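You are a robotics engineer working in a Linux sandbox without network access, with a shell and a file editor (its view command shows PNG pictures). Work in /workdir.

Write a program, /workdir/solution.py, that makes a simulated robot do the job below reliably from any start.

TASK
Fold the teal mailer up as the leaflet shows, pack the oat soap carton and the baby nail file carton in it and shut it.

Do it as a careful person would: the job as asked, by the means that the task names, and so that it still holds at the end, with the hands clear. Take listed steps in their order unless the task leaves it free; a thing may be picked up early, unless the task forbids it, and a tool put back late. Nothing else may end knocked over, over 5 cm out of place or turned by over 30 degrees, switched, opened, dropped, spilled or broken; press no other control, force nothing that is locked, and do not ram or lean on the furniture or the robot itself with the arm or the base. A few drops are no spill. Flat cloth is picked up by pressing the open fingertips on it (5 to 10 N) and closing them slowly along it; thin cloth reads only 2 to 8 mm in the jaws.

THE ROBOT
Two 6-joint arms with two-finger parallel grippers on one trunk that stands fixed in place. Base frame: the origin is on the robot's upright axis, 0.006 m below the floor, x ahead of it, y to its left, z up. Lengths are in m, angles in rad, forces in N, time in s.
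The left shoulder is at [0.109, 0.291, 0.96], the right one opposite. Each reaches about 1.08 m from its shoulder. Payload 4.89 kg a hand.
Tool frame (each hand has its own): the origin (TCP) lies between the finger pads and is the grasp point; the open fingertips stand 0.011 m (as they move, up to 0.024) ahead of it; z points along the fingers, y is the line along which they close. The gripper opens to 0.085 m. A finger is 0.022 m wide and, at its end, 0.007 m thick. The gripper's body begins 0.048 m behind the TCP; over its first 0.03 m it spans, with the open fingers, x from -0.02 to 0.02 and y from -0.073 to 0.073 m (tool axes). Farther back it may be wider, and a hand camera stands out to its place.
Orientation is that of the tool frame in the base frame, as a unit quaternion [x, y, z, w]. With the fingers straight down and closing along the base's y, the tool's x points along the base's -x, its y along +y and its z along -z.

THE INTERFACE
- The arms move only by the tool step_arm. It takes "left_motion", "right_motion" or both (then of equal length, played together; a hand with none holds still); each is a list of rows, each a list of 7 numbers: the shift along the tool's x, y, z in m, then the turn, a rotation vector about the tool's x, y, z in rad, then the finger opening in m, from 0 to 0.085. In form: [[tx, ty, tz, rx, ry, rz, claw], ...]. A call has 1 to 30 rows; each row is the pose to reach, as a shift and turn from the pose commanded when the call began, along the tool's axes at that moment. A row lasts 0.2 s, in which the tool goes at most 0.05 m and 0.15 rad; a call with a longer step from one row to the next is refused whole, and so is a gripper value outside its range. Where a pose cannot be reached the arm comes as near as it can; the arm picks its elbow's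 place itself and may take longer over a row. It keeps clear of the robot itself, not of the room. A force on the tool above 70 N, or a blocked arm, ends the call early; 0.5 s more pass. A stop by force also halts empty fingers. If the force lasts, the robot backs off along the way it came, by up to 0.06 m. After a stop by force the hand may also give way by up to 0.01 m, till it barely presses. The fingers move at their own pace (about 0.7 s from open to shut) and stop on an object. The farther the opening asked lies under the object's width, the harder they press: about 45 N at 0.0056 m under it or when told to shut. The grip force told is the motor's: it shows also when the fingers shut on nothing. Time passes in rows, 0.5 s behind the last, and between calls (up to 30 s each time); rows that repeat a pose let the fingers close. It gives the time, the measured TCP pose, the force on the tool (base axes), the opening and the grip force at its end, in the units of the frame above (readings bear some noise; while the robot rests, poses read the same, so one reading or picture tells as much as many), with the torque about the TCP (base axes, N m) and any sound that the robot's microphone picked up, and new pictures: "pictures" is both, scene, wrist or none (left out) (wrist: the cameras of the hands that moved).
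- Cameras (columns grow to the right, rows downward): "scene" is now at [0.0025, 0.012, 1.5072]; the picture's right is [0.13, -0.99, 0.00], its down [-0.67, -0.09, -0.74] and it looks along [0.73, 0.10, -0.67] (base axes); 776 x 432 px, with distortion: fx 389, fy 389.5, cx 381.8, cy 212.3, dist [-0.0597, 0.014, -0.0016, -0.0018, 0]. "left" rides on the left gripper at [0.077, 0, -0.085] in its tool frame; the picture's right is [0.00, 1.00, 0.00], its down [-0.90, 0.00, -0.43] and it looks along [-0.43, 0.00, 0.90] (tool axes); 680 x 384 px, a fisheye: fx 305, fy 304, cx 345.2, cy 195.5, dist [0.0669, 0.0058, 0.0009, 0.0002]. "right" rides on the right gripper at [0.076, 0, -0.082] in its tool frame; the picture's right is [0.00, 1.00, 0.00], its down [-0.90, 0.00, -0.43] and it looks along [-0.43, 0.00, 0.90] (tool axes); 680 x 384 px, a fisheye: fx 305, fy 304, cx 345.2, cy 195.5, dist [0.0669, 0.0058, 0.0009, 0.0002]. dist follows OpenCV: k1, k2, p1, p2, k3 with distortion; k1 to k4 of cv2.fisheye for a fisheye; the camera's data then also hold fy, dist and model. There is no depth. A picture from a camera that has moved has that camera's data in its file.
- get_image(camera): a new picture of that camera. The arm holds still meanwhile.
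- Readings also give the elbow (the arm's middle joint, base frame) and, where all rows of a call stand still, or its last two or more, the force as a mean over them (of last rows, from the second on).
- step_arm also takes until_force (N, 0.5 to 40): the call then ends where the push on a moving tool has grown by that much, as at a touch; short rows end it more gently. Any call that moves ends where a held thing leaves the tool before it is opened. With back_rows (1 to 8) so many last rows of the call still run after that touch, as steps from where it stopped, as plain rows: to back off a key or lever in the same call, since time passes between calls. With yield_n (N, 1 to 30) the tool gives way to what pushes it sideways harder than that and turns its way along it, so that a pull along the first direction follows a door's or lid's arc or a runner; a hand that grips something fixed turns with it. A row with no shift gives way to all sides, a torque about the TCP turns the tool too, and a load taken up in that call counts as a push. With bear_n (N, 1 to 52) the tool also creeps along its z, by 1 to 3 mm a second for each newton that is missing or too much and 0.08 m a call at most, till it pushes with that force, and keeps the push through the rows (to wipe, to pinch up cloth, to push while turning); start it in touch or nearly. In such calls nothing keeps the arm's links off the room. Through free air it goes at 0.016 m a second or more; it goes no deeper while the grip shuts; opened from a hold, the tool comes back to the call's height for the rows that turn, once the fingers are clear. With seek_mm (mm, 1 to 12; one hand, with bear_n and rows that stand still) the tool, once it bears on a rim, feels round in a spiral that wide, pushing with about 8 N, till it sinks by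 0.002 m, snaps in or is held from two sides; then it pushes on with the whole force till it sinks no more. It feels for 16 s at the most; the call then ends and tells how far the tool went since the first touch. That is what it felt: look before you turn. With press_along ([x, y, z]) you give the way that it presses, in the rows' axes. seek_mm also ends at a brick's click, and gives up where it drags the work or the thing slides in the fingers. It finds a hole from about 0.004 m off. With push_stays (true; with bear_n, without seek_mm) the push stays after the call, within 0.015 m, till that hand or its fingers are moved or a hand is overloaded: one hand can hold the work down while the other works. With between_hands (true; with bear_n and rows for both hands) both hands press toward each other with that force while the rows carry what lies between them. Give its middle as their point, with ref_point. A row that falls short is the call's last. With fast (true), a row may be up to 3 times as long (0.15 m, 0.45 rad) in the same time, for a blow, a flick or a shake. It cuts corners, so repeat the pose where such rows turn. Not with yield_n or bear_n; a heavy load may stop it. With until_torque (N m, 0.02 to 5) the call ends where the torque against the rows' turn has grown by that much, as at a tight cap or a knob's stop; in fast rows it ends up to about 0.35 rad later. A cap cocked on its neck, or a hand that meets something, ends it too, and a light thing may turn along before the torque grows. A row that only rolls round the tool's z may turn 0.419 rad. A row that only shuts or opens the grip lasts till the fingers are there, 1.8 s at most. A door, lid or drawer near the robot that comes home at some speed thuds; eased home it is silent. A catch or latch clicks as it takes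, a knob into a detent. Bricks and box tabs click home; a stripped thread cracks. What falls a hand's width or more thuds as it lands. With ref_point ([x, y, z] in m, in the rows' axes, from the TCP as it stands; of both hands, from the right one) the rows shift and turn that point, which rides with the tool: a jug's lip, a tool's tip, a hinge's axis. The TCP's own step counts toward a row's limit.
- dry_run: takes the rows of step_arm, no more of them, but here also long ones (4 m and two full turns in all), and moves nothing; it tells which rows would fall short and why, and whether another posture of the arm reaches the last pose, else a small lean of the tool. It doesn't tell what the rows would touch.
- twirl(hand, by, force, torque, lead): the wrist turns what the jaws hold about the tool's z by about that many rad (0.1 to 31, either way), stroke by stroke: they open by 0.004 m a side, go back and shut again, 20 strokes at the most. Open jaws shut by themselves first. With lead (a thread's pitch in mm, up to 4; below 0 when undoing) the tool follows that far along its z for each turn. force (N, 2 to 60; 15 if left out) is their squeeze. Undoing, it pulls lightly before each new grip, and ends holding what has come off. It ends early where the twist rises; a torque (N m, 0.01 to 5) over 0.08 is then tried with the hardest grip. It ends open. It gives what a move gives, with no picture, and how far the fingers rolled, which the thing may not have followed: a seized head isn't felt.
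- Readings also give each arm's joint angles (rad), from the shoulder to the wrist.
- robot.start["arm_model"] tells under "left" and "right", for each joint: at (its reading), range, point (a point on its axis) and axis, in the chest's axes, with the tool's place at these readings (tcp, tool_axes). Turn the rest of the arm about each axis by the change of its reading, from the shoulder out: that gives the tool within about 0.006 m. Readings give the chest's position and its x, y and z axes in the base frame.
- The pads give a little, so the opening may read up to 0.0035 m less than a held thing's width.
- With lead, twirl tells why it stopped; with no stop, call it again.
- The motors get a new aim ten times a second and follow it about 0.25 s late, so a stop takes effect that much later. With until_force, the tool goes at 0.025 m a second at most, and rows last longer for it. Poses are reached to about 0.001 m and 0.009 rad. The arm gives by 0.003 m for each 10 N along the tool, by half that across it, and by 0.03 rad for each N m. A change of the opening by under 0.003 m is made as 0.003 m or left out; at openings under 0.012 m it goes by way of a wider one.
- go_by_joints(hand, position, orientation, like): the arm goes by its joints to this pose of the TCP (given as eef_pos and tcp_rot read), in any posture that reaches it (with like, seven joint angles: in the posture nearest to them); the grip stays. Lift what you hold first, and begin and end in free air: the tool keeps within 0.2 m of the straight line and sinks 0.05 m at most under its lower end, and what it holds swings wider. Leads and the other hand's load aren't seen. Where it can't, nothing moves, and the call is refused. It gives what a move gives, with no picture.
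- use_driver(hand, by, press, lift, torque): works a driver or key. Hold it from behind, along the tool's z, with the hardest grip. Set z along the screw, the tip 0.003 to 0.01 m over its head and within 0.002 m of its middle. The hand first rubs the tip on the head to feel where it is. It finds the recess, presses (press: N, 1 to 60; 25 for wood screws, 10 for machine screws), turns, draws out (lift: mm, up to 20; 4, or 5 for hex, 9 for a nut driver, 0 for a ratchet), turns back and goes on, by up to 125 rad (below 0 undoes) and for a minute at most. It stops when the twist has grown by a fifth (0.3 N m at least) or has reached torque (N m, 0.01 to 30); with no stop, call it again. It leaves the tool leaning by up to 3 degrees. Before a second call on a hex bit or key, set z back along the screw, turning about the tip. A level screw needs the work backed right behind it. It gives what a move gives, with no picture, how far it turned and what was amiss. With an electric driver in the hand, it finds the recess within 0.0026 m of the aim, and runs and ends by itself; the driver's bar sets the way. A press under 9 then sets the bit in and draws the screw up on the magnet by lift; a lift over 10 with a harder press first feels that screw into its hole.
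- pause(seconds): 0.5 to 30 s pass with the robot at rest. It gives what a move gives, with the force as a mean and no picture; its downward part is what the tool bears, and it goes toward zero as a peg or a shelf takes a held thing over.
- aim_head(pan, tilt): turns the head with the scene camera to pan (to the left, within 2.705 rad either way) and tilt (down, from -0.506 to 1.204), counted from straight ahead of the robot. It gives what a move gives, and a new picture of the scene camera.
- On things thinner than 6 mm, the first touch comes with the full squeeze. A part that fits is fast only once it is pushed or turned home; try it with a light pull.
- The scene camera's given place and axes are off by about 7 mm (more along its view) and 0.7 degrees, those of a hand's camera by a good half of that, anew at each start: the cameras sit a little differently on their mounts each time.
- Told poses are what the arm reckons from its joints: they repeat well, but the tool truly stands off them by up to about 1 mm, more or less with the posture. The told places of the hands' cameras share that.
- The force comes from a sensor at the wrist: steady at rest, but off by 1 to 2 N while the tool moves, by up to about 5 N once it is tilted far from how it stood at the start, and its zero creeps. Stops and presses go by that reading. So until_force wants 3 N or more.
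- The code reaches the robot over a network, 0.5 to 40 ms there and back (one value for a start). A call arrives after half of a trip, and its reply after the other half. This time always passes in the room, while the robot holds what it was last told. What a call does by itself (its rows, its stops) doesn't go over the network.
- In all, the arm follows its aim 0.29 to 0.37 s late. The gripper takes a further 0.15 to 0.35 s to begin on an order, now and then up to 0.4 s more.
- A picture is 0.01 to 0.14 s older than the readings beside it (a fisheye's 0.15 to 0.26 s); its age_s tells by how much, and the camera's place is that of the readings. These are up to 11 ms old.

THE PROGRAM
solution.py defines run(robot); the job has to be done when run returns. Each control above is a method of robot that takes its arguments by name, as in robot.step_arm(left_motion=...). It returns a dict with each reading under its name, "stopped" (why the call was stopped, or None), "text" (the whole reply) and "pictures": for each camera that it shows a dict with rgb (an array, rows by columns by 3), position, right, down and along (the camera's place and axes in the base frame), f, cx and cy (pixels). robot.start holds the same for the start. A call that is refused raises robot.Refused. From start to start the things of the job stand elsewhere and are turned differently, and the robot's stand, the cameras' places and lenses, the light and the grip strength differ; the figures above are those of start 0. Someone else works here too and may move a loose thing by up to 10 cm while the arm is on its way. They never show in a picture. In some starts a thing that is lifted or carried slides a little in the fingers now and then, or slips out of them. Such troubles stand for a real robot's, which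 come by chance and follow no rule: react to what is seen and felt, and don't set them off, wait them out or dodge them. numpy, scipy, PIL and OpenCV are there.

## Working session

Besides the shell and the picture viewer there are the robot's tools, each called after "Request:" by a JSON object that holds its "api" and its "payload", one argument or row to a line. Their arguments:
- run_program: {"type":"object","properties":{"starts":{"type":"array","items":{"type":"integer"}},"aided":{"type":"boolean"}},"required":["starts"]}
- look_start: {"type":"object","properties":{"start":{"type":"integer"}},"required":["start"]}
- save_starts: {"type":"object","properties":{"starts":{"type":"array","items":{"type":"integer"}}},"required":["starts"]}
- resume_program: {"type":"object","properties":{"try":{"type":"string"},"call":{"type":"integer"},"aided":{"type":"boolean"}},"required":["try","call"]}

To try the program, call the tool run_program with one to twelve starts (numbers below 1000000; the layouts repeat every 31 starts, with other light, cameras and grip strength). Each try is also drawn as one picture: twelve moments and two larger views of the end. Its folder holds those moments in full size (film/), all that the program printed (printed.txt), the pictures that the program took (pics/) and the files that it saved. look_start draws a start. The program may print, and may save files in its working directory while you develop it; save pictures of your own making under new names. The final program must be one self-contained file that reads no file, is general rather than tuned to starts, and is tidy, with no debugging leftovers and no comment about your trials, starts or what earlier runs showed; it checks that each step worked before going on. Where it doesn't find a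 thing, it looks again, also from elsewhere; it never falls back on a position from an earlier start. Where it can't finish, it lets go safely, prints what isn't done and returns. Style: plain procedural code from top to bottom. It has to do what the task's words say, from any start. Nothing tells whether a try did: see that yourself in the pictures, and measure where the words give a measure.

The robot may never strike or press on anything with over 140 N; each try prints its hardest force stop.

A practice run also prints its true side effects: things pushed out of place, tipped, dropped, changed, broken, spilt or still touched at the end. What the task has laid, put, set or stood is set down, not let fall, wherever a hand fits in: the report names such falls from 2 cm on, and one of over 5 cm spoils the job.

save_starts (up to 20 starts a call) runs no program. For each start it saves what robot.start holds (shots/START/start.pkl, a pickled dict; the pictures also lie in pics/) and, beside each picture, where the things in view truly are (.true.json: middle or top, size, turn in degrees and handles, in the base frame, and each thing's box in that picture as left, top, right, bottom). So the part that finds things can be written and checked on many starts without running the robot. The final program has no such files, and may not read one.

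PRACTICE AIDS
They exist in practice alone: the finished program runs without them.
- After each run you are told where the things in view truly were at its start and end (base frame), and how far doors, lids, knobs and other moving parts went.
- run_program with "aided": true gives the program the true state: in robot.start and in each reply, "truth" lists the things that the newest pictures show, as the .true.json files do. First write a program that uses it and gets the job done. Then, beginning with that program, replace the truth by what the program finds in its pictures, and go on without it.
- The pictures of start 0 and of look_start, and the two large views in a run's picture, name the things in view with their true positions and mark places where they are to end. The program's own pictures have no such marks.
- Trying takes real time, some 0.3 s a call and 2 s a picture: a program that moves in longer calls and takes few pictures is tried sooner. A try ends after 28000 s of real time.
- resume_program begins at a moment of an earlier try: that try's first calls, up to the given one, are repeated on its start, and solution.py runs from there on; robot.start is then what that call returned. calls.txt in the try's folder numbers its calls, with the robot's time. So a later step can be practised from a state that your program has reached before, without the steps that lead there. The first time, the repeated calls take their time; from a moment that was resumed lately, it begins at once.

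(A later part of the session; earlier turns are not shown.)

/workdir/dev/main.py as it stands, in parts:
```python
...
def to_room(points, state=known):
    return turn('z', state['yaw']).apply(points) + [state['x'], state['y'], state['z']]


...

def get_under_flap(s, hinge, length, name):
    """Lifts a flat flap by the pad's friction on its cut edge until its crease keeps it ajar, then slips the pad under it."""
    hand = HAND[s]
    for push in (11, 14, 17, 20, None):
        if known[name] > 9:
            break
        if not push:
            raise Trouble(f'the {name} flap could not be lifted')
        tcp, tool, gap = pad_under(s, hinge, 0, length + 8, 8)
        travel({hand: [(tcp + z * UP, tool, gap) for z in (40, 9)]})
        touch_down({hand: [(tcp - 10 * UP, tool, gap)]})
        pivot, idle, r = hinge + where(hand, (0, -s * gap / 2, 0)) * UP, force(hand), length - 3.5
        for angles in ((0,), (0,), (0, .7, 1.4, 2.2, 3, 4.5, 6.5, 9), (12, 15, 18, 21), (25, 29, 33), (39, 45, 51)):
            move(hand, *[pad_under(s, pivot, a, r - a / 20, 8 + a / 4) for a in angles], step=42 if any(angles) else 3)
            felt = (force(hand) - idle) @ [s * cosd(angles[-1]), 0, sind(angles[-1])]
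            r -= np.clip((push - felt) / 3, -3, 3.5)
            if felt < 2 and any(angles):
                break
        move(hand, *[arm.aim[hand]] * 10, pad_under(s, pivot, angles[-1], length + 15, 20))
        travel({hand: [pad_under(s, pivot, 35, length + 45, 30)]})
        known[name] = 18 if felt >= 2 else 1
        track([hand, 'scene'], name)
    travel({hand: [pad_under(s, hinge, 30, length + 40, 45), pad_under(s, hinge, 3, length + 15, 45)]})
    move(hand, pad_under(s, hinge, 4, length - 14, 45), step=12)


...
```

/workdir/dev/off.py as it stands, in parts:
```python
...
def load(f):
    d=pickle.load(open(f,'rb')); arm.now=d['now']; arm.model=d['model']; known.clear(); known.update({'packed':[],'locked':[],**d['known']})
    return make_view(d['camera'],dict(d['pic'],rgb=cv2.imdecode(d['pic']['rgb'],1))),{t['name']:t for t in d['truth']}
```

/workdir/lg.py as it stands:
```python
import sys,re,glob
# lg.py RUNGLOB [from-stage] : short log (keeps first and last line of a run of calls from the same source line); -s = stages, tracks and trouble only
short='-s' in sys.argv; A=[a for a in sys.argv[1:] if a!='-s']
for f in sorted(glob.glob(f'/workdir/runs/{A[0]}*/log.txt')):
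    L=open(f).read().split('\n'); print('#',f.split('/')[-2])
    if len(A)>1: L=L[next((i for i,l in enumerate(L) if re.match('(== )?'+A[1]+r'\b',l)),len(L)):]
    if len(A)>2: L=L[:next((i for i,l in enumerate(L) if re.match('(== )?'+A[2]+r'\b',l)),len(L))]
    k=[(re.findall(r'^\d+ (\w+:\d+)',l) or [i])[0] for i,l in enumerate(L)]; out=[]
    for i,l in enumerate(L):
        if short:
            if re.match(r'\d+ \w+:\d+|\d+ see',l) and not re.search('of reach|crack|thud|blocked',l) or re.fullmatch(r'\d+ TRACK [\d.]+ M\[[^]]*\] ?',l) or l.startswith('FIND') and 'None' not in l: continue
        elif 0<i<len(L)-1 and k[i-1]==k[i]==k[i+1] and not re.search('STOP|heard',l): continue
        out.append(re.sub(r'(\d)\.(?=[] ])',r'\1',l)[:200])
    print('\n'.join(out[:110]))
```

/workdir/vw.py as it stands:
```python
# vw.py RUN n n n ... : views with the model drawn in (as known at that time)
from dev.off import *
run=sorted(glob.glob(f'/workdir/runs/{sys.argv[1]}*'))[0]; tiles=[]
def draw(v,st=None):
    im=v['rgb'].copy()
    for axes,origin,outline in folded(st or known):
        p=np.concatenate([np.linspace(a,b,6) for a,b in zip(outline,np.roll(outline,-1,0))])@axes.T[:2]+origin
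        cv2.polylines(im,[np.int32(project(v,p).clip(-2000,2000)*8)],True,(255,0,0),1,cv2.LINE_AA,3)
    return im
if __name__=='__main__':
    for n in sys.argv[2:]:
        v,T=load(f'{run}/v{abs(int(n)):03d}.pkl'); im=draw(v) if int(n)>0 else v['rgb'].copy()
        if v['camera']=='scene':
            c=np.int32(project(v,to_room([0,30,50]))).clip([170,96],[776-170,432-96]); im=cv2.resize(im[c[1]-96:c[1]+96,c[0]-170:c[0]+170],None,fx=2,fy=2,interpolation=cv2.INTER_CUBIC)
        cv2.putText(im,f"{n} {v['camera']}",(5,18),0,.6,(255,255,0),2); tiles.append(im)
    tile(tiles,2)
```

Request:
{"api": "run_program", "payload": {
  "starts": [0,5,27,28,44,16,30,2],
  "aided": true
}}

```text
start 0: the program ran to its end; ended at 662 s after 340 calls; force stops 0; side effects: gift tray was pushed out of place; picture: runs/055_start0/film.png
truly, at the start (base frame, m): teal mailer middle [0.777, 0.3, 0.748], turned -110.0 degrees; oat soap carton middle [0.978, 0.012, 0.76], turned -155.0 degrees; teal mailer inside top [0.781, 0.298, 0.749], turned -110.0 degrees; baby nail file carton middle [0.887, -0.03, 0.759], turned -155.0 degrees; teal mailer left front ear middle [0.736, 0.438, 0.748], turned to -0.0 degrees (shut 90.0, open 0.0); teal mailer front wall middle [0.695, 0.33, 0.748], turned to -0.0 degrees (shut 90.0, open 0.0); teal mailer left outer wall middle [0.821, 0.417, 0.748], turned to 0.0 degrees (shut 90.0, open 0.0); teal mailer left wall top middle [0.833, 0.45, 0.748], turned to -0.0 degrees (shut 90.0, open 0.0); teal mailer left inner wall middle [0.845, 0.482, 0.748], turned to -0.0 degrees (shut 90.0, open 0.0); teal mailer right inner wall middle [0.71, 0.118, 0.748], turned to -0.0 degrees (shut 90.0, open 0.0); teal mailer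 right front ear middle [0.656, 0.222, 0.748], turned to -0.0 degrees (shut 90.0, open 0.0); teal mailer right wall top middle [0.722, 0.15, 0.748], turned to -0.0 degrees (shut 90.0, open 0.0)
truly, at the end (base frame, m): teal mailer middle [0.75, 0.226, 0.748], turned -88.0 degrees; teal mailer left wall top middle [0.746, 0.316, 0.811], turned to 91.7 degrees (shut 90.0, open 0.0); teal mailer right wall top middle [0.753, 0.136, 0.811], turned to 78.8 degrees (shut 90.0, open 0.0); teal mailer left outer wall middle [0.746, 0.32, 0.779], turned to 89.6 degrees (shut 90.0, open 0.0); teal mailer right outer wall middle [0.753, 0.133, 0.779], turned to 89.7 degrees (shut 90.0, open 0.0); teal mailer left inner wall middle [0.746, 0.313, 0.779], turned to 87.7 degrees (shut 90.0, open 0.0); teal mailer right lid wing middle [0.754, 0.144, 0.785], turned to 89.0 degrees (shut 90.0, open 0.0); teal mailer right inner wall middle [0.753, 0.14, 0.781], turned to 100.4 degrees (shut 90.0, open 0.0); teal mailer lid middle [0.75, 0.226, 0.808], turned to 91.2 degrees (shut 90.0, open 0.0); teal mailer front wall middle [0.693, 0.224, 0.779], turned to 89.2 degrees (shut 90.0, open 0.0); gift tray middle [0.877, -0.036, 0.751], turned -155.0 degrees
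truly, parts that move: teal mailer left front ear turns from 90 (shut) to 0 (open) degrees: -0 at the start, -0 to 144.4 on the way, 89.5 at the end; teal mailer front wall turns from 90 (shut) to 0 (open) degrees: -0 at the start, -0 to 128.7 on the way, 89.2 at the end; teal mailer left outer wall turns from 90 (shut) to 0 (open) degrees: 0 at the start, 0 to 90.5 on the way, 89.6 at the end; teal mailer left wall top turns from 90 (shut) to 0 (open) degrees: -0 at the start, -0.3 to 93.1 on the way, 91.7 at the end; teal mailer left inner wall turns from 90 (shut) to 0 (open) degrees: -0 at the start, -0 to 142.4 on the way, 87.7 at the end; teal mailer right inner wall turns from 90 (shut) to 0 (open) degrees: -0 at the start, -0 to 139.4 on the way, 100.4 at the end; teal mailer right front ear turns from 90 (shut) to 0 (open) degrees: -0 at the start, -0 to 141.8 on the way, 89.5 at the end; teal mailer right wall top turns from 90 (shut) to 0 (open) degrees: -0 at the start, -0 to 80.1 on the way, 78.8 at the end

start 5: the program ran to its end; ended at 610 s after 334 calls; force stops 0; side effects: none; picture: runs/055_start5/film.png
truly, at the start (base frame, m): teal mailer middle [0.609, 0.355, 0.748], turned -38.0 degrees; oat soap carton middle [0.732, 0.027, 0.761], turned -41.0 degrees; teal mailer inside top [0.611, 0.358, 0.75], turned -38.0 degrees; baby nail file carton middle [0.802, -0.034, 0.761], turned -41.0 degrees; teal mailer left outer wall middle [0.511, 0.433, 0.748], turned to 0.0 degrees (shut 90.0, open 0.0); teal mailer left wall top middle [0.484, 0.454, 0.748], turned to -0.0 degrees (shut 90.0, open 0.0); teal mailer left back ear middle [0.573, 0.494, 0.748], turned to 0.0 degrees (shut 90.0, open 0.0); teal mailer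 left inner wall middle [0.457, 0.475, 0.748], turned to -0.0 degrees (shut 90.0, open 0.0); teal mailer left front ear middle [0.465, 0.358, 0.748], turned to -0.0 degrees (shut 90.0, open 0.0); teal mailer back wall middle [0.664, 0.424, 0.748], turned to -0.0 degrees (shut 90.0, open 0.0); teal mailer front wall middle [0.555, 0.286, 0.748], turned to -0.0 degrees (shut 90.0, open 0.0); teal mailer left lid wing middle [0.635, 0.557, 0.748], turned to 0.0 degrees (shut 90.0, open 0.0); teal mailer lid middle [0.717, 0.492, 0.748], turned to -0.0 degrees (shut 90.0, open 0.0); gift tray middle [0.767, -0.004, 0.752], turned -41.0 degrees; teal mailer right back ear middle [0.753, 0.352, 0.748], turned to 0.0 degrees (shut 90.0, open 0.0); teal mailer right outer wall middle [0.707, 0.277, 0.748], turned to 0.0 degrees (shut 90.0, open 0.0)
truly, at the end (base frame, m): teal mailer middle [0.695, 0.317, 0.748], turned -80.0 degrees; teal mailer right wall top middle [0.71, 0.228, 0.812], turned to 79.2 degrees (shut 90.0, open 0.0); teal mailer left wall top middle [0.679, 0.406, 0.812], turned to 84.4 degrees (shut 90.0, open 0.0); teal mailer right outer wall middle [0.711, 0.225, 0.78], turned to 89.7 degrees (shut 90.0, open 0.0); teal mailer left outer wall middle [0.679, 0.409, 0.78], turned to 89.6 degrees (shut 90.0, open 0.0); teal mailer right inner wall middle [0.709, 0.232, 0.782], turned to 100.0 degrees (shut 90.0, open 0.0); teal mailer left inner wall middle [0.68, 0.402, 0.781], turned to 94.9 degrees (shut 90.0, open 0.0); gift tray middle [0.767, -0.004, 0.752], turned -41.0 degrees; teal mailer lid middle [0.695, 0.317, 0.809], turned to 91.2 degrees (shut 90.0, open 0.0); teal mailer front wall middle [0.639, 0.307, 0.78], turned to 89.2 degrees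 (shut 90.0, open 0.0)
truly, parts that move: teal mailer left outer wall turns from 90 (shut) to 0 (open) degrees: 0 at the start, 0 to 90.5 on the way, 89.6 at the end; teal mailer left wall top turns from 90 (shut) to 0 (open) degrees: -0 at the start, -0.3 to 85.3 on the way, 84.4 at the end; teal mailer left back ear turns from 90 (shut) to 0 (open) degrees: 0 at the start, 0 to 143.4 on the way, 89.5 at the end; teal mailer left inner wall turns from 90 (shut) to 0 (open) degrees: -0 at the start, -0 to 139.4 on the way, 94.9 at the end; teal mailer left front ear turns from 90 (shut) to 0 (open) degrees: -0 at the start, -0 to 144.6 on the way, 89.5 at the end; teal mailer back wall turns from 90 (shut) to 0 (open) degrees: -0 at the start, -0 to 130.4 on the way, 91.2 at the end; teal mailer front wall turns from 90 (shut) to 0 (open) degrees: -0 at the start, -0 to 129.1 on the way, 89.2 at the end; teal mailer left lid wing turns from 90 (shut) to 0 (open) degrees: 0 at the start, 0 to 159.5 on the way, 89.1 at the end

start 27: the program ran to its end; ended at 651 s after 350 calls; force stops 0; side effects: none; picture: runs/055_start27/film.png
truly, at the start (base frame, m): teal mailer middle [0.792, 0.249, 0.749], turned -49.0 degrees; oat soap carton middle [1.019, -0.081, 0.763], turned 109.0 degrees; teal mailer inside top [0.795, 0.251, 0.751], turned -49.0 degrees; baby nail file carton middle [0.989, 0.006, 0.761], turned 109.0 degrees; teal mailer left inner wall middle [0.664, 0.395, 0.749], turned to -0.0 degrees (shut 90.0, open 0.0); teal mailer left wall top middle [0.687, 0.369, 0.749], turned to -0.0 degrees (shut 90.0, open 0.0); teal mailer left outer wall middle [0.71, 0.343, 0.749], turned to 0.0 degrees (shut 90.0, open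 0.0); teal mailer left front ear middle [0.651, 0.278, 0.749], turned to -0.0 degrees (shut 90.0, open 0.0); teal mailer left back ear middle [0.781, 0.392, 0.749], turned to 0.0 degrees (shut 90.0, open 0.0); teal mailer left lid wing middle [0.854, 0.443, 0.749], turned to 0.0 degrees (shut 90.0, open 0.0); teal mailer front wall middle [0.726, 0.191, 0.749], turned to -0.0 degrees (shut 90.0, open 0.0); teal mailer back wall middle [0.858, 0.307, 0.749], turned to -0.0 degrees (shut 90.0, open 0.0); teal mailer lid middle [0.923, 0.364, 0.749], turned to -0.0 degrees (shut 90.0, open 0.0)
truly, at the end (base frame, m): teal mailer middle [0.76, 0.169, 0.749], turned -73.0 degrees; teal mailer right wall top middle [0.786, 0.083, 0.813], turned to 79.2 degrees (shut 90.0, open 0.0); teal mailer left wall top middle [0.733, 0.255, 0.812], turned to 88.6 degrees (shut 90.0, open 0.0); teal mailer right outer wall middle [0.787, 0.08, 0.781], turned to 89.7 degrees (shut 90.0, open 0.0); teal mailer left outer wall middle [0.732, 0.258, 0.781], turned to 89.6 degrees (shut 90.0, open 0.0); teal mailer right inner wall middle [0.785, 0.086, 0.782], turned to 100.0 degrees (shut 90.0, open 0.0); teal mailer left inner wall middle [0.734, 0.251, 0.781], turned to 90.8 degrees (shut 90.0, open 0.0); teal mailer lid middle [0.76, 0.169, 0.81], turned to 91.2 degrees (shut 90.0, open 0.0); teal mailer front wall middle [0.705, 0.152, 0.78], turned to 89.2 degrees (shut 90.0, open 0.0); gift tray middle [1.004, -0.038, 0.752], turned 109.0 degrees
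truly, parts that move: teal mailer left inner wall turns from 90 (shut) to 0 (open) degrees: -0 at the start, -0 to 140.3 on the way, 90.8 at the end; teal mailer left wall top turns from 90 (shut) to 0 (open) degrees: -0 at the start, -0.2 to 90.8 on the way, 88.6 at the end; teal mailer left outer wall turns from 90 (shut) to 0 (open) degrees: 0 at the start, 0 to 90.5 on the way, 89.6 at the end; teal mailer left front ear turns from 90 (shut) to 0 (open) degrees: -0 at the start, -0 to 143.8 on the way, 89.5 at the end; teal mailer left back ear turns from 90 (shut) to 0 (open) degrees: 0 at the start, 0 to 144.3 on the way, 89.5 at the end; teal mailer left lid wing turns from 90 (shut) to 0 (open) degrees: 0 at the start, 0 to 94.3 on the way, 89 at the end; teal mailer front wall turns from 90 (shut) to 0 (open) degrees: -0 at the start, -0 to 130.3 on the way, 89.2 at the end; teal mailer back wall turns from 90 (shut) to 0 (open) degrees: -0 at the start, -0 to 132.5 on the way, 91.2 at the end

start 28: the program ran to its end; ended at 19 s after 12 calls; force stops 1, the hardest at 85 N; side effects: gift box right front ear is still touched; gift box left back ear is still touched; gift box right side is still touched; picture: runs/055_start28/film.png
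truly, at the start (base frame, m): teal mailer middle [0.737, 0.194, 0.739], turned -114.0 degrees; oat soap carton middle [0.891, -0.16, 0.753], turned -2.0 degrees; teal mailer inside top [0.741, 0.192, 0.74], turned -114.0 degrees; baby nail file carton middle [0.984, -0.164, 0.751], turned -2.0 degrees; teal mailer left front ear middle [0.705, 0.334, 0.739], turned to -0.0 degrees (shut 90.0, open 0.0); teal mailer front wall middle [0.657, 0.229, 0.739], turned to -0.0 degrees (shut 90.0, open 0.0); teal mailer left outer wall middle [0.788, 0.308, 0.739], turned to 0.0 degrees (shut 90.0, open 0.0); teal mailer left wall top middle [0.802, 0.34, 0.739], turned to -0.0 degrees (shut 90.0, open 0.0); teal mailer left inner wall middle [0.816, 0.371, 0.739], turned to -0.0 degrees (shut 90.0, open 0.0); teal mailer right front ear middle [0.612, 0.124, 0.739], turned to -0.0 degrees (shut 90.0, open 0.0); teal mailer left back ear middle [0.863, 0.264, 0.739], turned to 0.0 degrees (shut 90.0, open 0.0); teal mailer right outer wall middle [0.687, 0.08, 0.739], turned to 0.0 degrees (shut 90.0, open 0.0); teal mailer right inner wall middle [0.659, 0.016, 0.739], turned to -0.0 degrees (shut 90.0, open 0.0); teal mailer back wall middle [0.818, 0.158, 0.739], turned to -0.0 degrees (shut 90.0, open 0.0); teal mailer right wall top middle [0.673, 0.048, 0.739], turned to -0.0 degrees (shut 90.0, open 0.0); teal mailer right back ear middle [0.77, 0.054, 0.739], turned to 0.0 degrees (shut 90.0, open 0.0)
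truly, at the end (base frame, m): teal mailer middle [0.72, 0.198, 0.739], turned -107.0 degrees; oat soap carton middle [0.891, -0.16, 0.753], turned -2.0 degrees; teal mailer inside top [0.724, 0.197, 0.74], turned -107.0 degrees; baby nail file carton middle [0.984, -0.164, 0.751], turned -2.0 degrees; teal mailer left back ear middle [0.836, 0.283, 0.739], turned to -0.0 degrees (shut 90.0, open 0.0); teal mailer right front ear middle [0.604, 0.114, 0.739], turned to -0.0 degrees (shut 90.0, open 0.0); teal mailer right outer wall middle [0.684, 0.079, 0.739], turned to 0.0 degrees (shut 90.0, open 0.0); teal mailer right wall top middle [0.673, 0.045, 0.739], turned to 0.0 degrees (shut 90.0, open 0.0); teal mailer left outer wall middle [0.756, 0.318, 0.739], turned to 0.0 degrees (shut 90.0, open 0.0); teal mailer left wall top middle [0.766, 0.351, 0.739], turned to 0.0 degrees (shut 90.0, open 0.0); teal mailer right inner wall middle [0.664, 0.013, 0.739], turned to 0.0 degrees (shut 90.0, open 0.0); teal mailer left lid wing middle [0.918, 0.248, 0.739], turned to 0.0 degrees (shut 90.0, open 0.0); teal mailer left inner wall middle [0.776, 0.384, 0.739], turned to 0.0 degrees (shut 90.0, open 0.0); teal mailer back wall middle [0.804, 0.173, 0.739], turned to 0.0 degrees (shut 90.0, open 0.0); teal mailer front wall middle [0.636, 0.224, 0.739], turned to -0.0 degrees (shut 90.0, open 0.0); teal mailer lid middle [0.887, 0.148, 0.739], turned to -0.0 degrees (shut 90.0, open 0.0)
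truly, parts that move: teal mailer left front ear turns from 90 (shut) to 0 (open) degrees: -0 at the start, -0 to -0 on the way, -0 at the end; teal mailer front wall turns from 90 (shut) to 0 (open) degrees: -0 at the start, -0 to -0 on the way, -0 at the end; teal mailer left outer wall turns from 90 (shut) to 0 (open) degrees: 0 at the start, 0 to 0 on the way, 0 at the end; teal mailer left wall top turns from 90 (shut) to 0 (open) degrees: -0 at the start, -0 to -0 on the way, 0 at the end; teal mailer left inner wall turns from 90 (shut) to 0 (open) degrees: -0 at the start, -0 to -0 on the way, 0 at the end; teal mailer right front ear turns from 90 (shut) to 0 (open) degrees: -0 at the start, -0 to -0 on the way, -0 at the end; teal mailer left back ear turns from 90 (shut) to 0 (open) degrees: 0 at the start, 0 to 0 on the way, -0 at the end; teal mailer right outer wall turns from 90 (shut) to 0 (open) degrees: 0 at the start, 0 to 0 on the way, 0 at the end

start 44: the program ran to its end; ended at 633 s after 350 calls; force stops 0; side effects: none; picture: runs/055_start44/film.png
truly, at the start (base frame, m): teal mailer middle [0.708, 0.298, 0.749], turned -90.0 degrees; oat soap carton middle [0.974, 0.016, 0.761], turned 156.0 degrees; teal mailer inside top [0.712, 0.298, 0.75], turned -90.0 degrees; baby nail file carton middle [0.891, 0.053, 0.76], turned 156.0 degrees; teal mailer left front ear middle [0.622, 0.413, 0.749], turned to -0.0 degrees (shut 90.0, open 0.0); teal mailer front wall middle [0.621, 0.298, 0.749], turned to -0.0 degrees (shut 90.0, open 0.0); teal mailer left outer wall middle [0.709, 0.423, 0.749], turned to 0.0 degrees (shut 90.0, open 0.0); teal mailer left wall top middle [0.709, 0.457, 0.749], turned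 to -0.0 degrees (shut 90.0, open 0.0); teal mailer left inner wall middle [0.709, 0.492, 0.749], turned to -0.0 degrees (shut 90.0, open 0.0); teal mailer left back ear middle [0.795, 0.412, 0.749], turned to 0.0 degrees (shut 90.0, open 0.0); teal mailer back wall middle [0.796, 0.297, 0.749], turned to -0.0 degrees (shut 90.0, open 0.0); teal mailer right front ear middle [0.621, 0.183, 0.749], turned to -0.0 degrees (shut 90.0, open 0.0); teal mailer right outer wall middle [0.708, 0.173, 0.749], turned to 0.0 degrees (shut 90.0, open 0.0); teal mailer left lid wing middle [0.883, 0.402, 0.749], turned to 0.0 degrees (shut 90.0, open 0.0); teal mailer right wall top middle [0.708, 0.138, 0.749], turned to -0.0 degrees (shut 90.0, open 0.0); teal mailer right back ear middle [0.794, 0.182, 0.749], turned to 0.0 degrees (shut 90.0, open 0.0)
truly, at the end (base frame, m): teal mailer middle [0.701, 0.281, 0.749], turned -77.0 degrees; teal mailer right wall top middle [0.721, 0.193, 0.812], turned to 91.5 degrees (shut 90.0, open 0.0); teal mailer left wall top middle [0.682, 0.369, 0.812], turned to 86.7 degrees (shut 90.0, open 0.0); teal mailer right outer wall middle [0.722, 0.189, 0.78], turned to 89.6 degrees (shut 90.0, open 0.0); teal mailer left outer wall middle [0.681, 0.372, 0.78], turned to 89.6 degrees (shut 90.0, open 0.0); teal mailer right lid wing middle [0.72, 0.2, 0.786], turned to 89.0 degrees (shut 90.0, open 0.0); teal mailer right inner wall middle [0.72, 0.196, 0.781], turned to 87.9 degrees (shut 90.0, open 0.0); teal mailer left inner wall middle [0.682, 0.365, 0.781], turned to 92.6 degrees (shut 90.0, open 0.0); teal mailer lid middle [0.702, 0.281, 0.809], turned to 91.2 degrees (shut 90.0, open 0.0); teal mailer front wall middle [0.646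, 0.268, 0.78], turned to 89.2 degrees (shut 90.0, open 0.0); gift tray middle [0.932, 0.034, 0.752], turned 156.0 degrees
truly, parts that move: teal mailer left front ear turns from 90 (shut) to 0 (open) degrees: -0 at the start, -0 to 142.5 on the way, 89.5 at the end; teal mailer front wall turns from 90 (shut) to 0 (open) degrees: -0 at the start, -0 to 128.9 on the way, 89.2 at the end; teal mailer left outer wall turns from 90 (shut) to 0 (open) degrees: 0 at the start, 0 to 90.5 on the way, 89.6 at the end; teal mailer left wall top turns from 90 (shut) to 0 (open) degrees: -0 at the start, -0.4 to 87.8 on the way, 86.7 at the end; teal mailer left inner wall turns from 90 (shut) to 0 (open) degrees: -0 at the start, -0 to 140.7 on the way, 92.6 at the end; teal mailer left back ear turns from 90 (shut) to 0 (open) degrees: 0 at the start, 0 to 142.8 on the way, 89.5 at the end; teal mailer back wall turns from 90 (shut) to 0 (open) degrees: -0 at the start, -0 to 130.2 on the way, 91.2 at the end; teal mailer right front ear turns from 90 (shut) to 0 (open) degrees: -0 at the start, -0 to 141.6 on the way, 89.5 at the end

start 16: the program ran to its end; ended at 658 s after 340 calls; force stops 0; side effects: none; picture: runs/055_start16/film.png
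truly, at the start (base frame, m): teal mailer middle [0.673, 0.286, 0.746], turned -51.0 degrees; oat soap carton middle [0.878, -0.061, 0.759], turned 145.0 degrees; teal mailer inside top [0.676, 0.288, 0.748], turned -51.0 degrees; baby nail file carton middle [0.8, -0.006, 0.758], turned 145.0 degrees; teal mailer left back ear middle [0.668, 0.43, 0.746], turned to 0.0 degrees (shut 90.0, open 0.0); teal mailer left wall top middle [0.572, 0.41, 0.746], turned to -0.0 degrees (shut 90.0, open 0.0); teal mailer left inner wall middle [0.55, 0.436, 0.746], turned to -0.0 degrees (shut 90.0, open 0.0); teal mailer left outer wall middle [0.594, 0.383, 0.746], turned to 0.0 degrees (shut 90.0, open 0.0); teal mailer left lid wing middle [0.742, 0.478, 0.746], turned to 0.0 degrees (shut 90.0, open 0.0); teal mailer back wall middle [0.741, 0.342, 0.746], turned to -0.0 degrees (shut 90.0, open 0.0); teal mailer left front ear middle [0.533, 0.32, 0.746], turned to -0.0 degrees (shut 90.0, open 0.0); teal mailer lid middle [0.808, 0.396, 0.746], turned to -0.0 degrees (shut 90.0, open 0.0); teal mailer front wall middle [0.605, 0.23, 0.746], turned to -0.0 degrees (shut 90.0, open 0.0); teal mailer tuck flap middle [0.872, 0.449, 0.746], turned to -0.0 degrees (shut 90.0, open 0.0); teal mailer right back ear middle [0.813, 0.252, 0.746], turned to 0.0 degrees (shut 90.0, open 0.0); teal mailer right lid wing middle [0.875, 0.315, 0.746], turned to 0.0 degrees (shut 90.0, open 0.0)
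truly, at the end (base frame, m): teal mailer middle [0.688, 0.292, 0.746], turned -73.0 degrees; teal mailer right wall top middle [0.713, 0.206, 0.81], turned to 79.1 degrees (shut 90.0, open 0.0); teal mailer left wall top middle [0.662, 0.378, 0.81], turned to 84.9 degrees (shut 90.0, open 0.0); teal mailer right outer wall middle [0.714, 0.202, 0.778], turned to 89.7 degrees (shut 90.0, open 0.0); teal mailer left outer wall middle [0.661, 0.382, 0.778], turned to 89.6 degrees (shut 90.0, open 0.0); teal mailer right inner wall middle [0.712, 0.209, 0.78], turned to 100.1 degrees (shut 90.0, open 0.0); teal mailer left inner wall middle [0.663, 0.375, 0.779], turned to 94.4 degrees (shut 90.0, open 0.0); teal mailer lid middle [0.688, 0.292, 0.807], turned to 91.2 degrees (shut 90.0, open 0.0); teal mailer front wall middle [0.633, 0.276, 0.778], turned to 89.2 degrees (shut 90.0, open 0.0); gift tray middle [0.839, -0.034, 0.75], turned 145.0 degrees
truly, parts that move: teal mailer left back ear turns from 90 (shut) to 0 (open) degrees: 0 at the start, 0 to 143.2 on the way, 89.5 at the end; teal mailer left wall top turns from 90 (shut) to 0 (open) degrees: -0 at the start, -0.3 to 85.1 on the way, 84.9 at the end; teal mailer left inner wall turns from 90 (shut) to 0 (open) degrees: -0 at the start, -0 to 139.8 on the way, 94.4 at the end; teal mailer left outer wall turns from 90 (shut) to 0 (open) degrees: 0 at the start, 0 to 90.5 on the way, 89.6 at the end; teal mailer left lid wing turns from 90 (shut) to 0 (open) degrees: 0 at the start, 0 to 153.4 on the way, 89.1 at the end; teal mailer back wall turns from 90 (shut) to 0 (open) degrees: -0 at the start, -0 to 130.7 on the way, 91.2 at the end; teal mailer left front ear turns from 90 (shut) to 0 (open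) degrees: -0 at the start, -0 to 144.8 on the way, 89.5 at the end; teal mailer lid turns from 90 (shut) to 0 (open) degrees: -0 at the start, -57.2 to 91.2 on the way, 91.2 at the end

start 30: the program ran to its end; ended at 614 s after 335 calls; force stops 0; side effects: none; picture: runs/055_start30/film.png
truly, at the start (base frame, m): teal mailer middle [0.729, 0.426, 0.733], turned -107.0 degrees; oat soap carton middle [0.897, 0.058, 0.746], turned 140.0 degrees; teal mailer inside top [0.733, 0.425, 0.735], turned -107.0 degrees; baby nail file carton middle [0.827, 0.117, 0.744], turned 140.0 degrees; teal mailer right front ear middle [0.612, 0.343, 0.733], turned to -0.0 degrees (shut 90.0, open 0.0); teal mailer front wall middle [0.645, 0.453, 0.733], turned to -0.0 degrees (shut 90.0, open 0.0); teal mailer right outer wall middle [0.692, 0.307, 0.733], turned to 0.0 degrees (shut 90.0, open 0.0); teal mailer right wall top middle [0.681, 0.274, 0.733], turned to -0.0 degrees (shut 90.0, open 0.0); teal mailer right inner wall middle [0.671, 0.241, 0.733], turned to -0.0 degrees (shut 90.0, open 0.0); teal mailer left front ear middle [0.68, 0.562, 0.733], turned to -0.0 degrees (shut 90.0, open 0.0); gift tray middle [0.862, 0.087, 0.736], turned 140.0 degrees
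truly, at the end (base frame, m): teal mailer middle [0.713, 0.355, 0.733], turned -84.0 degrees; teal mailer left wall top middle [0.703, 0.444, 0.797], turned to 78.5 degrees (shut 90.0, open 0.0); teal mailer right wall top middle [0.723, 0.265, 0.797], turned to 79.4 degrees (shut 90.0, open 0.0); teal mailer left outer wall middle [0.703, 0.448, 0.765], turned to 89.7 degrees (shut 90.0, open 0.0); teal mailer right outer wall middle [0.723, 0.262, 0.765], turned to 89.7 degrees (shut 90.0, open 0.0); teal mailer left inner wall middle [0.704, 0.441, 0.766], turned to 100.7 degrees (shut 90.0, open 0.0); teal mailer right inner wall middle [0.722, 0.269, 0.766], turned to 99.9 degrees (shut 90.0, open 0.0); teal mailer lid middle [0.713, 0.355, 0.794], turned to 91.2 degrees (shut 90.0, open 0.0); teal mailer front wall middle [0.656, 0.349, 0.764], turned to 89.2 degrees (shut 90.0, open 0.0); gift tray middle [0.862, 0.087, 0.736], turned 140.0 degrees
truly, parts that move: teal mailer right front ear turns from 90 (shut) to 0 (open) degrees: -0 at the start, -0 to 141.8 on the way, 89.5 at the end; teal mailer front wall turns from 90 (shut) to 0 (open) degrees: -0 at the start, -0 to 132.4 on the way, 89.2 at the end; teal mailer right outer wall turns from 90 (shut) to 0 (open) degrees: 0 at the start, 0 to 90.5 on the way, 89.7 at the end; teal mailer right wall top turns from 90 (shut) to 0 (open) degrees: -0 at the start, -0.1 to 80.8 on the way, 79.4 at the end; teal mailer right inner wall turns from 90 (shut) to 0 (open) degrees: -0 at the start, -0 to 140.4 on the way, 99.9 at the end; teal mailer left front ear turns from 90 (shut) to 0 (open) degrees: -0 at the start, -0 to 142.8 on the way, 89.5 at the end; teal mailer left back ear turns from 90 (shut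) to 0 (open) degrees: 0 at the start, 0 to 143.8 on the way, 89.5 at the end; teal mailer left outer wall turns from 90 (shut) to 0 (open) degrees: 0 at the start, 0 to 90.5 on the way, 89.7 at the end

start 2: the program ran to its end; ended at 107 s after 69 calls; force stops 0; side effects: gift box is still touched; gift box front is still touched; picture: runs/055_start2/film.png
truly, at the start (base frame, m): teal mailer middle [0.698, 0.174, 0.75], turned -65.0 degrees; oat soap carton middle [0.667, -0.31, 0.763], turned -38.0 degrees; teal mailer inside top [0.701, 0.175, 0.752], turned -65.0 degrees; baby nail file carton middle [0.739, -0.366, 0.761], turned -38.0 degrees; teal mailer left outer wall middle [0.645, 0.287, 0.75], turned to -0.0 degrees (shut 90.0, open 0.0); teal mailer left wall top middle [0.63, 0.318, 0.75], turned to -0.0 degrees (shut 90.0, open 0.0); teal mailer left front ear middle [0.57, 0.241, 0.75], turned to -0.0 degrees (shut 90.0, open 0.0); teal mailer left back ear middle [0.727, 0.314, 0.75], turned to 0.0 degrees (shut 90.0, open 0.0); teal mailer front wall middle [0.618, 0.137, 0.75], turned to -0.0 degrees (shut 90.0, open 0.0); teal mailer back wall middle [0.777, 0.211, 0.75], turned to -0.0 degrees (shut 90.0, open 0.0); teal mailer left inner wall middle [0.615, 0.35, 0.75], turned to -0.0 degrees (shut 90.0, open 0.0); teal mailer left lid wing middle [0.811, 0.343, 0.75], turned to 0.0 degrees (shut 90.0, open 0.0); teal mailer lid middle [0.856, 0.248, 0.75], turned to -0.0 degrees (shut 90.0, open 0.0); teal mailer right outer wall middle [0.75, 0.06, 0.75], turned to 0.0 degrees (shut 90.0, open 0.0); teal mailer right front ear middle [0.668, 0.033, 0.75], turned to -0.0 degrees (shut 90.0, open 0.0);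 teal mailer right back ear middle [0.825, 0.106, 0.75], turned to 0.0 degrees (shut 90.0, open 0.0)
truly, at the end (base frame, m): teal mailer middle [0.683, 0.171, 0.75], turned -96.0 degrees; oat soap carton middle [0.667, -0.31, 0.763], turned -38.0 degrees; teal mailer inside top [0.687, 0.17, 0.752], turned -96.0 degrees; baby nail file carton middle [0.739, -0.366, 0.761], turned -38.0 degrees; teal mailer front wall middle [0.596, 0.18, 0.75], turned to 0.0 degrees (shut 90.0, open 0.0); teal mailer right front ear middle [0.585, 0.065, 0.75], turned to 0.0 degrees (shut 90.0, open 0.0); teal mailer right outer wall middle [0.67, 0.046, 0.75], turned to 0.0 degrees (shut 90.0, open 0.0); teal mailer left lid wing middle [0.868, 0.257, 0.75], turned to -0.0 degrees (shut 90.0, open 0.0); teal mailer right wall top middle [0.666, 0.012, 0.75], turned to 0.0 degrees (shut 90.0, open 0.0); teal mailer back wall middle [0.771, 0.161, 0.75], turned to 0.0 degrees (shut 90.0, open 0.0); teal mailer left back ear middle [0.781, 0.276, 0.75], turned to 0.0 degrees (shut 90.0, open 0.0); teal mailer right back ear middle [0.757, 0.047, 0.75], turned to 0.0 degrees (shut 90.0, open 0.0); teal mailer right inner wall middle [0.662, -0.022, 0.75], turned to -0.0 degrees (shut 90.0, open 0.0); teal mailer left front ear middle [0.609, 0.294, 0.75], turned to 0.0 degrees (shut 90.0, open 0.0); teal mailer left outer wall middle [0.696, 0.295, 0.75], turned to 0.0 degrees (shut 90.0, open 0.0); teal mailer lid middle [0.856, 0.152, 0.75], turned to -0.0 degrees (shut 90.0, open 0.0)
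truly, parts that move: teal mailer left outer wall turns from 90 (shut) to 0 (open) degrees: -0 at the start, -0 to -0 on the way, 0 at the end; teal mailer left wall top turns from 90 (shut) to 0 (open) degrees: -0 at the start, -0 to -0 on the way, 0 at the end; teal mailer left front ear turns from 90 (shut) to 0 (open) degrees: -0 at the start, -0 to -0 on the way, 0 at the end; teal mailer left back ear turns from 90 (shut) to 0 (open) degrees: 0 at the start, 0 to 0 on the way, 0 at the end; teal mailer front wall turns from 90 (shut) to 0 (open) degrees: -0 at the start, -0 to -0 on the way, 0 at the end; teal mailer back wall turns from 90 (shut) to 0 (open) degrees: -0 at the start, -0 to -0 on the way, 0 at the end; teal mailer left inner wall turns from 90 (shut) to 0 (open) degrees: -0 at the start, -0 to -0 on the way, 0 at the end; teal mailer left lid wing turns from 90 (shut) to 0 (open) degrees: 0 at the start, 0 to 7.8 on the way, -0 at the end
```

```bash
cd /workdir; python lg.py 055 -s | grep -v '^== [pwsfh]' | cut -c1-170; python lg.py 055_start28 | cut -c1-220; python lg.py 055_start2/ walls | cut -c1-150 | head -34
```

```text
# 055_start0
95 TRACK 0.02 M[1.4 -0.3 1.1 -0.2 0 ] lw 37/32
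102 TRACK 0.02 M[1.5 -0.7 1.1 -0.1 0 ] lw 38/32
120 TRACK 0.00 M[0.2 -0.4 1.1 -0.2 0 ] li 27/22
166 TRACK 0.02 M[-1.5 -1.3 1.1 0.8 0 ] rfe 81/77
SLID [-0.2 0 1 ]
SLID [-0.2 1 0.2]
SLID [0.3 0.5 -0.5]
SLID [0.5 -0.3 1.2]
310 TRACK 0.05 M[-1.2 -0.6 1.1 0 0 ] lid 3/-1
== END @340 t=662 real=1197

# 055_start16
95 TRACK 0.02 M[1.1 -0.3 0.1 -0.2 0 ] lw 37/33
102 TRACK 0.02 M[1.5 0.5 0.1 -0.2 0 ] lw 38/33
SLID [-0.2 0.3 -0.5]
SLID [0.3 1 -0.5]
SLID [-0.5 0.1 0.8]
SLID [-0.1 -1 0 ]
== END @340 t=658 real=1198

# 055_start2
FAILED walls Trouble('the left wing flap could not be lifted')

# 055_start27
103 TRACK 0.02 M[2 0.1 0.7 0.1 0 ] lbe 106/83 lw 37/33
115 TRACK 0.02 M[0.3 -0.2 0.7 -0 0 ] lbe 107/83
121 TRACK 0.03 M[-0.1 -0.1 0.7 -0 0 ] lbe 107/83
SLID None
SLID [0.3 -0.6 1 ]
SLID [-0.1 -0.2 1 ]
SLID [-0.1 -0.2 0.5]
SLID [0.6 1.1 0 ]
323 TRACK 0.08 M[-1.5 -2 1.7 -0.3 0 ] lw 20/25 rw 7/12
== END @350 t=651 real=1147

# 055_start28
FAILED place Trouble('a hand was stopped on its way')

# 055_start30
95 TRACK 0.01 M[1.3 0.3 -0.2 0 0 ] lw 36/32
102 TRACK 0.01 M[1.4 0 -0.2 0 0 ] lw 39/32
SLID [-0.5 0.1 0 ]
SLID [-0.7 0.1 -1 ]
257 reach_round:1159 l[316.3 193.5 139.6] F[0.5 0 0 ] g67.9/0.0 left hand out of reach, : row 1 (row 1: joint 3 at its end (1 is at the shoulder); short by 0.005 m and 0.
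SLID [-0.3 -0.5 -0.5]
SLID [-0.1 1 -4.8]
== END @335 t=614 real=1098

# 055_start44
95 TRACK 0.01 M[1.2 0.1 -0.4 0.5 0 ] lw 38/33
102 TRACK 0.01 M[0.2 0.3 -0.4 0.4 0 ] lw 39/33
SLID [-0.2 0.3 0 ]
SLID [-0.5 -1.2 1 ]
SLID None
SLID [0.1 -0.5 -0.2]
SLID [0.1 -0.5 -0.5]
== END @350 t=632 real=1134

# 055_start5
SLID [-0.1 -0.2 1 ]
SLID [0.1 -0.5 -0.8]
SLID [-0.1 -0.5 -0.8]
SLID [0.6 0.3 -3.5]
304 TRACK 0.13 M[-1.5 -0.2 0.6 0.4 0 ] front 103/89
== END @334 t=610 real=1106

# 055_start28
== place @0 t=0 real=0
1 survey:670 
3 slide_blank:761 l[-115.9 81.2 141.3] F[-0.6 0.4 -0.4] g85.1/0.0 r[115.8 -81.9 141.4] F[-1.3 0.7 0 ] g85.1/0.1 M[-1 -1.1 -7.4 -0.1 0 ]
6 slide_blank:770 l[-133.4 81.4 23.4] F[-0.8 0.2 -0.5] g44.0/0.0 r[133.9 -81.4 23.1] F[-0.5 0.6 0.1] g44.0/0.0 M[0 -3.9 5.8 -0.2 0 ]
7 slide_blank:773 l[-133.4 81.1 9.8] F[-0.1 -0 0.6] g44.0/0.0 STOP 
8 slide_blank:773 r[133.5 -81.2 5.7] F[-1 0.2 1.6] g44.0/0.1 STOP M[-0.4 -2.9 5.8 -0.2 0 ]
9 slide_blank:775 l[-118.4 39.6 12.8] F[0.6 -0.3 2.1] g44.0/0.0 r[138.6 -76.9 5.1] F[0.5 0.1 3.7] g44.0/0.0 STOP stopped in row 6 (right hand): the force on the tool passed its limit at 85 N (the read
FAILED place Trouble('a hand was stopped on its way')
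```

```bash
cd /workdir && ls runs/055_start28/v* runs/055_start2/v* | tr '\n' ' '; python - <<'E'
from dev.off import *
v,T=load('runs/055_start28/v005.pkl'); p,w=known['edge']; print((to_room([155,-81,0])[:2]-p)@w)
E
python vw.py 055_start28 -5 -12; sed -n '/== walls/,$p' runs/055_start2/log.txt | cut -c1-140 | sed 's/get_under_flap/guf/' | head -30;  sed -n '/== walls/,$p' runs/055_start2/log.txt | cut -c1-140 | sed 's/get_under_flap/guf/' | tail -12
```

```text
runs/055_start2/v002.pkl runs/055_start2/v004.pkl runs/055_start2/v005.pkl runs/055_start2/v011.pkl runs/055_start2/v013.pkl runs/055_start2/v014.pkl runs/055_start2/v016.pkl runs/055_start2/v017.pkl runs/055_start2/v019.pkl runs/055_start2/v020.pkl runs/055_start2/v022.pkl runs/055_start2/v023.pkl runs/055_start2/v027.pkl runs/055_start2/v028.pkl runs/055_start2/v037.pkl runs/055_start2/v038.pkl runs/055_start2/v047.pkl runs/055_start2/v048.pkl runs/055_start2/v056.pkl runs/055_start2/v057.pkl runs/055_start2/v065.pkl runs/055_start2/v066.pkl runs/055_start2/v067.pkl runs/055_start2/v068.pkl runs/055_start2/v069.pkl runs/055_start28/v002.pkl runs/055_start28/v004.pkl runs/055_start28/v005.pkl runs/055_start28/v010.pkl runs/055_start28/v011.pkl runs/055_start28/v012.pkl -21.868471844408546
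== walls @23 t=39 real=54
24 hold_down:610 r[44.9 -29.8 18.3] F[-0.7 -0.7 0.6] g59.8/0.0 
25 hold_down:611 r[44.8 -29.4 8.2] F[-1.5 -0.1 1.5] g59.8/0.1 STOP 
26 hold_down:613 r[44.7 -29.5 7.7] F[2.8 -4.2 34. ] g61.2/15.7 
28 TRACK 0.02 M[-1. -0.7 0.2 -0.2 0. ]
29 guf:824 l[-122.8 186.1 12.7] F[0.1 -0.1 0.4] g44.9/0.0 
30 guf:825 l[-122.3 187.1 5.4] F[-0.4 -0.3 1.1] g44.9/0.2 STOP 
31 guf:828 l[-113.5 185.9 5.5] F[-3. 1.3 0.1] g44.9/2.0 M[-1. 0.3 0.2 -0.2 0. ]
32 guf:828 l[-111.5 186.9 6.1] F[-5.9 1.7 0.3] g45.2/2.9 M[0. 0.3 0.2 -0.2 0. ]
33 guf:828 l[-109.1 186.9 13.4] F[-5.3 2.6 0.1] g45.2/2.8 M[-0. 1.3 0.2 -1.2 0. ] lw=7
34 guf:828 l[-102.2 185.8 23.3] F[0.3 -0.2 -0.1] g44.9/0.0 lw=-0
35 guf:833 l[-127.7 186.1 35.1] F[0.4 -0.3 0.4] g44.9/0.0 
36 guf:834 l[-145.7 186.2 70.4] F[0.9 0.3 0.7] g44.9/0.1 
38 TRACK 0.01 M[-1.5 -1.7 0.2 -0.3 0. ]
39 guf:824 l[-122.1 186. 11.7] F[0.1 0.1 0.1] g44.9/0.1 
40 guf:825 l[-122.7 186. 5.1] F[-0.6 -0.6 1.7] g44.9/0.6 STOP 
41 guf:828 l[-113.1 186.3 5.5] F[-4.7 0.5 0.3] g44.9/2.2 
42 guf:828 l[-111.4 187. 6.1] F[-8. 3.3 0.6] g45.2/3.9 M[-0.5 -0.6 0.2 -0.3 0. ]
43 guf:828 l[-107.3 186.9 13.7] F[-6.1 2.1 -0.2] g45.2/2.9 M[0.4 0.4 0.2 -1.3 0. ] lw=8
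44 guf:828 l[-99.2 186.3 22.4] F[0.1 0. -0.1] g44.9/0.1 lw=-0
45 guf:833 l[-127. 185.8 35.4] F[0.1 0.5 0.5] g44.9/0.0 
46 guf:834 l[-145.1 185.8 71. ] F[0.9 0.1 0.8] g44.9/0.1 
48 TRACK 0.01 M[-0.4 -1.5 0.2 0.2 0. ]
49 guf:824 l[-122.9 186. 12.4] F[0.2 0.4 0.1] g44.9/0.0 
50 guf:825 l[-122.8 186. 5.2] F[0.1 -0.4 1.1] g44.9/0.1 STOP 
51 guf:828 l[-113.2 185.8 5.5] F[-4.3 1.4 0.4] g44.9/2.5 
52 guf:828 l[-110.5 186.8 6.1] F[-7.6 3.4 0.5] g45.2/4.0 M[-0.5 -0.5 0.2 -0.8 0. ]
53 guf:828 l[-103.5 185.6 13.3] F[0.4 -0.3 0.5] g44.9/0.0 
54 guf:833 l[-130.5 185.9 20.9] F[0.4 -0.5 0.1] g44.9/0.1 
55 guf:834 l[-145.1 185.8 71.3] F[1.2 0.1 0.9] g44.9/0.1 
54 guf:833 l[-130.5 185.9 20.9] F[0.4 -0.5 0.1] g44.9/0.1 
55 guf:834 l[-145.1 185.8 71.3] F[1.2 0.1 0.9] g44.9/0.1 
57 TRACK 0.01 M[-1.1 -1.2 0.2 -0.1 0. ]
58 guf:824 l[-123.1 186.3 12.4] F[0.1 -0. 0. ] g44.9/0.0 
59 guf:825 l[-122.5 185.9 5.2] F[-0. 0.2 1. ] g44.9/0.0 STOP 
60 guf:828 l[-113. 186.3 5.5] F[-4.3 -0.3 0. ] g44.9/2.2 
61 guf:828 l[-111.5 187.5 5.9] F[-7.4 2.7 0.4] g45.2/3.9 M[-0.1 -1.2 0.2 -0.1 0. ]
62 guf:828 l[-103.8 185.9 13.4] F[0.2 -0.1 0. ] g44.9/0.0 M[-0.2 -0.2 0.2 -1.1 0. ]
63 guf:833 l[-130.5 185.9 20.8] F[0.5 -0.2 0.5] g44.9/0.1 
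64 guf:834 l[-145.7 185.9 71.4] F[1.1 -0.1 1. ] g44.9/0.1 
66 TRACK 0.01 M[-1.3 -1.3 0.2 -0.1 0. ]
FAILED walls Trouble('the left wing flap could not be lifted')
```

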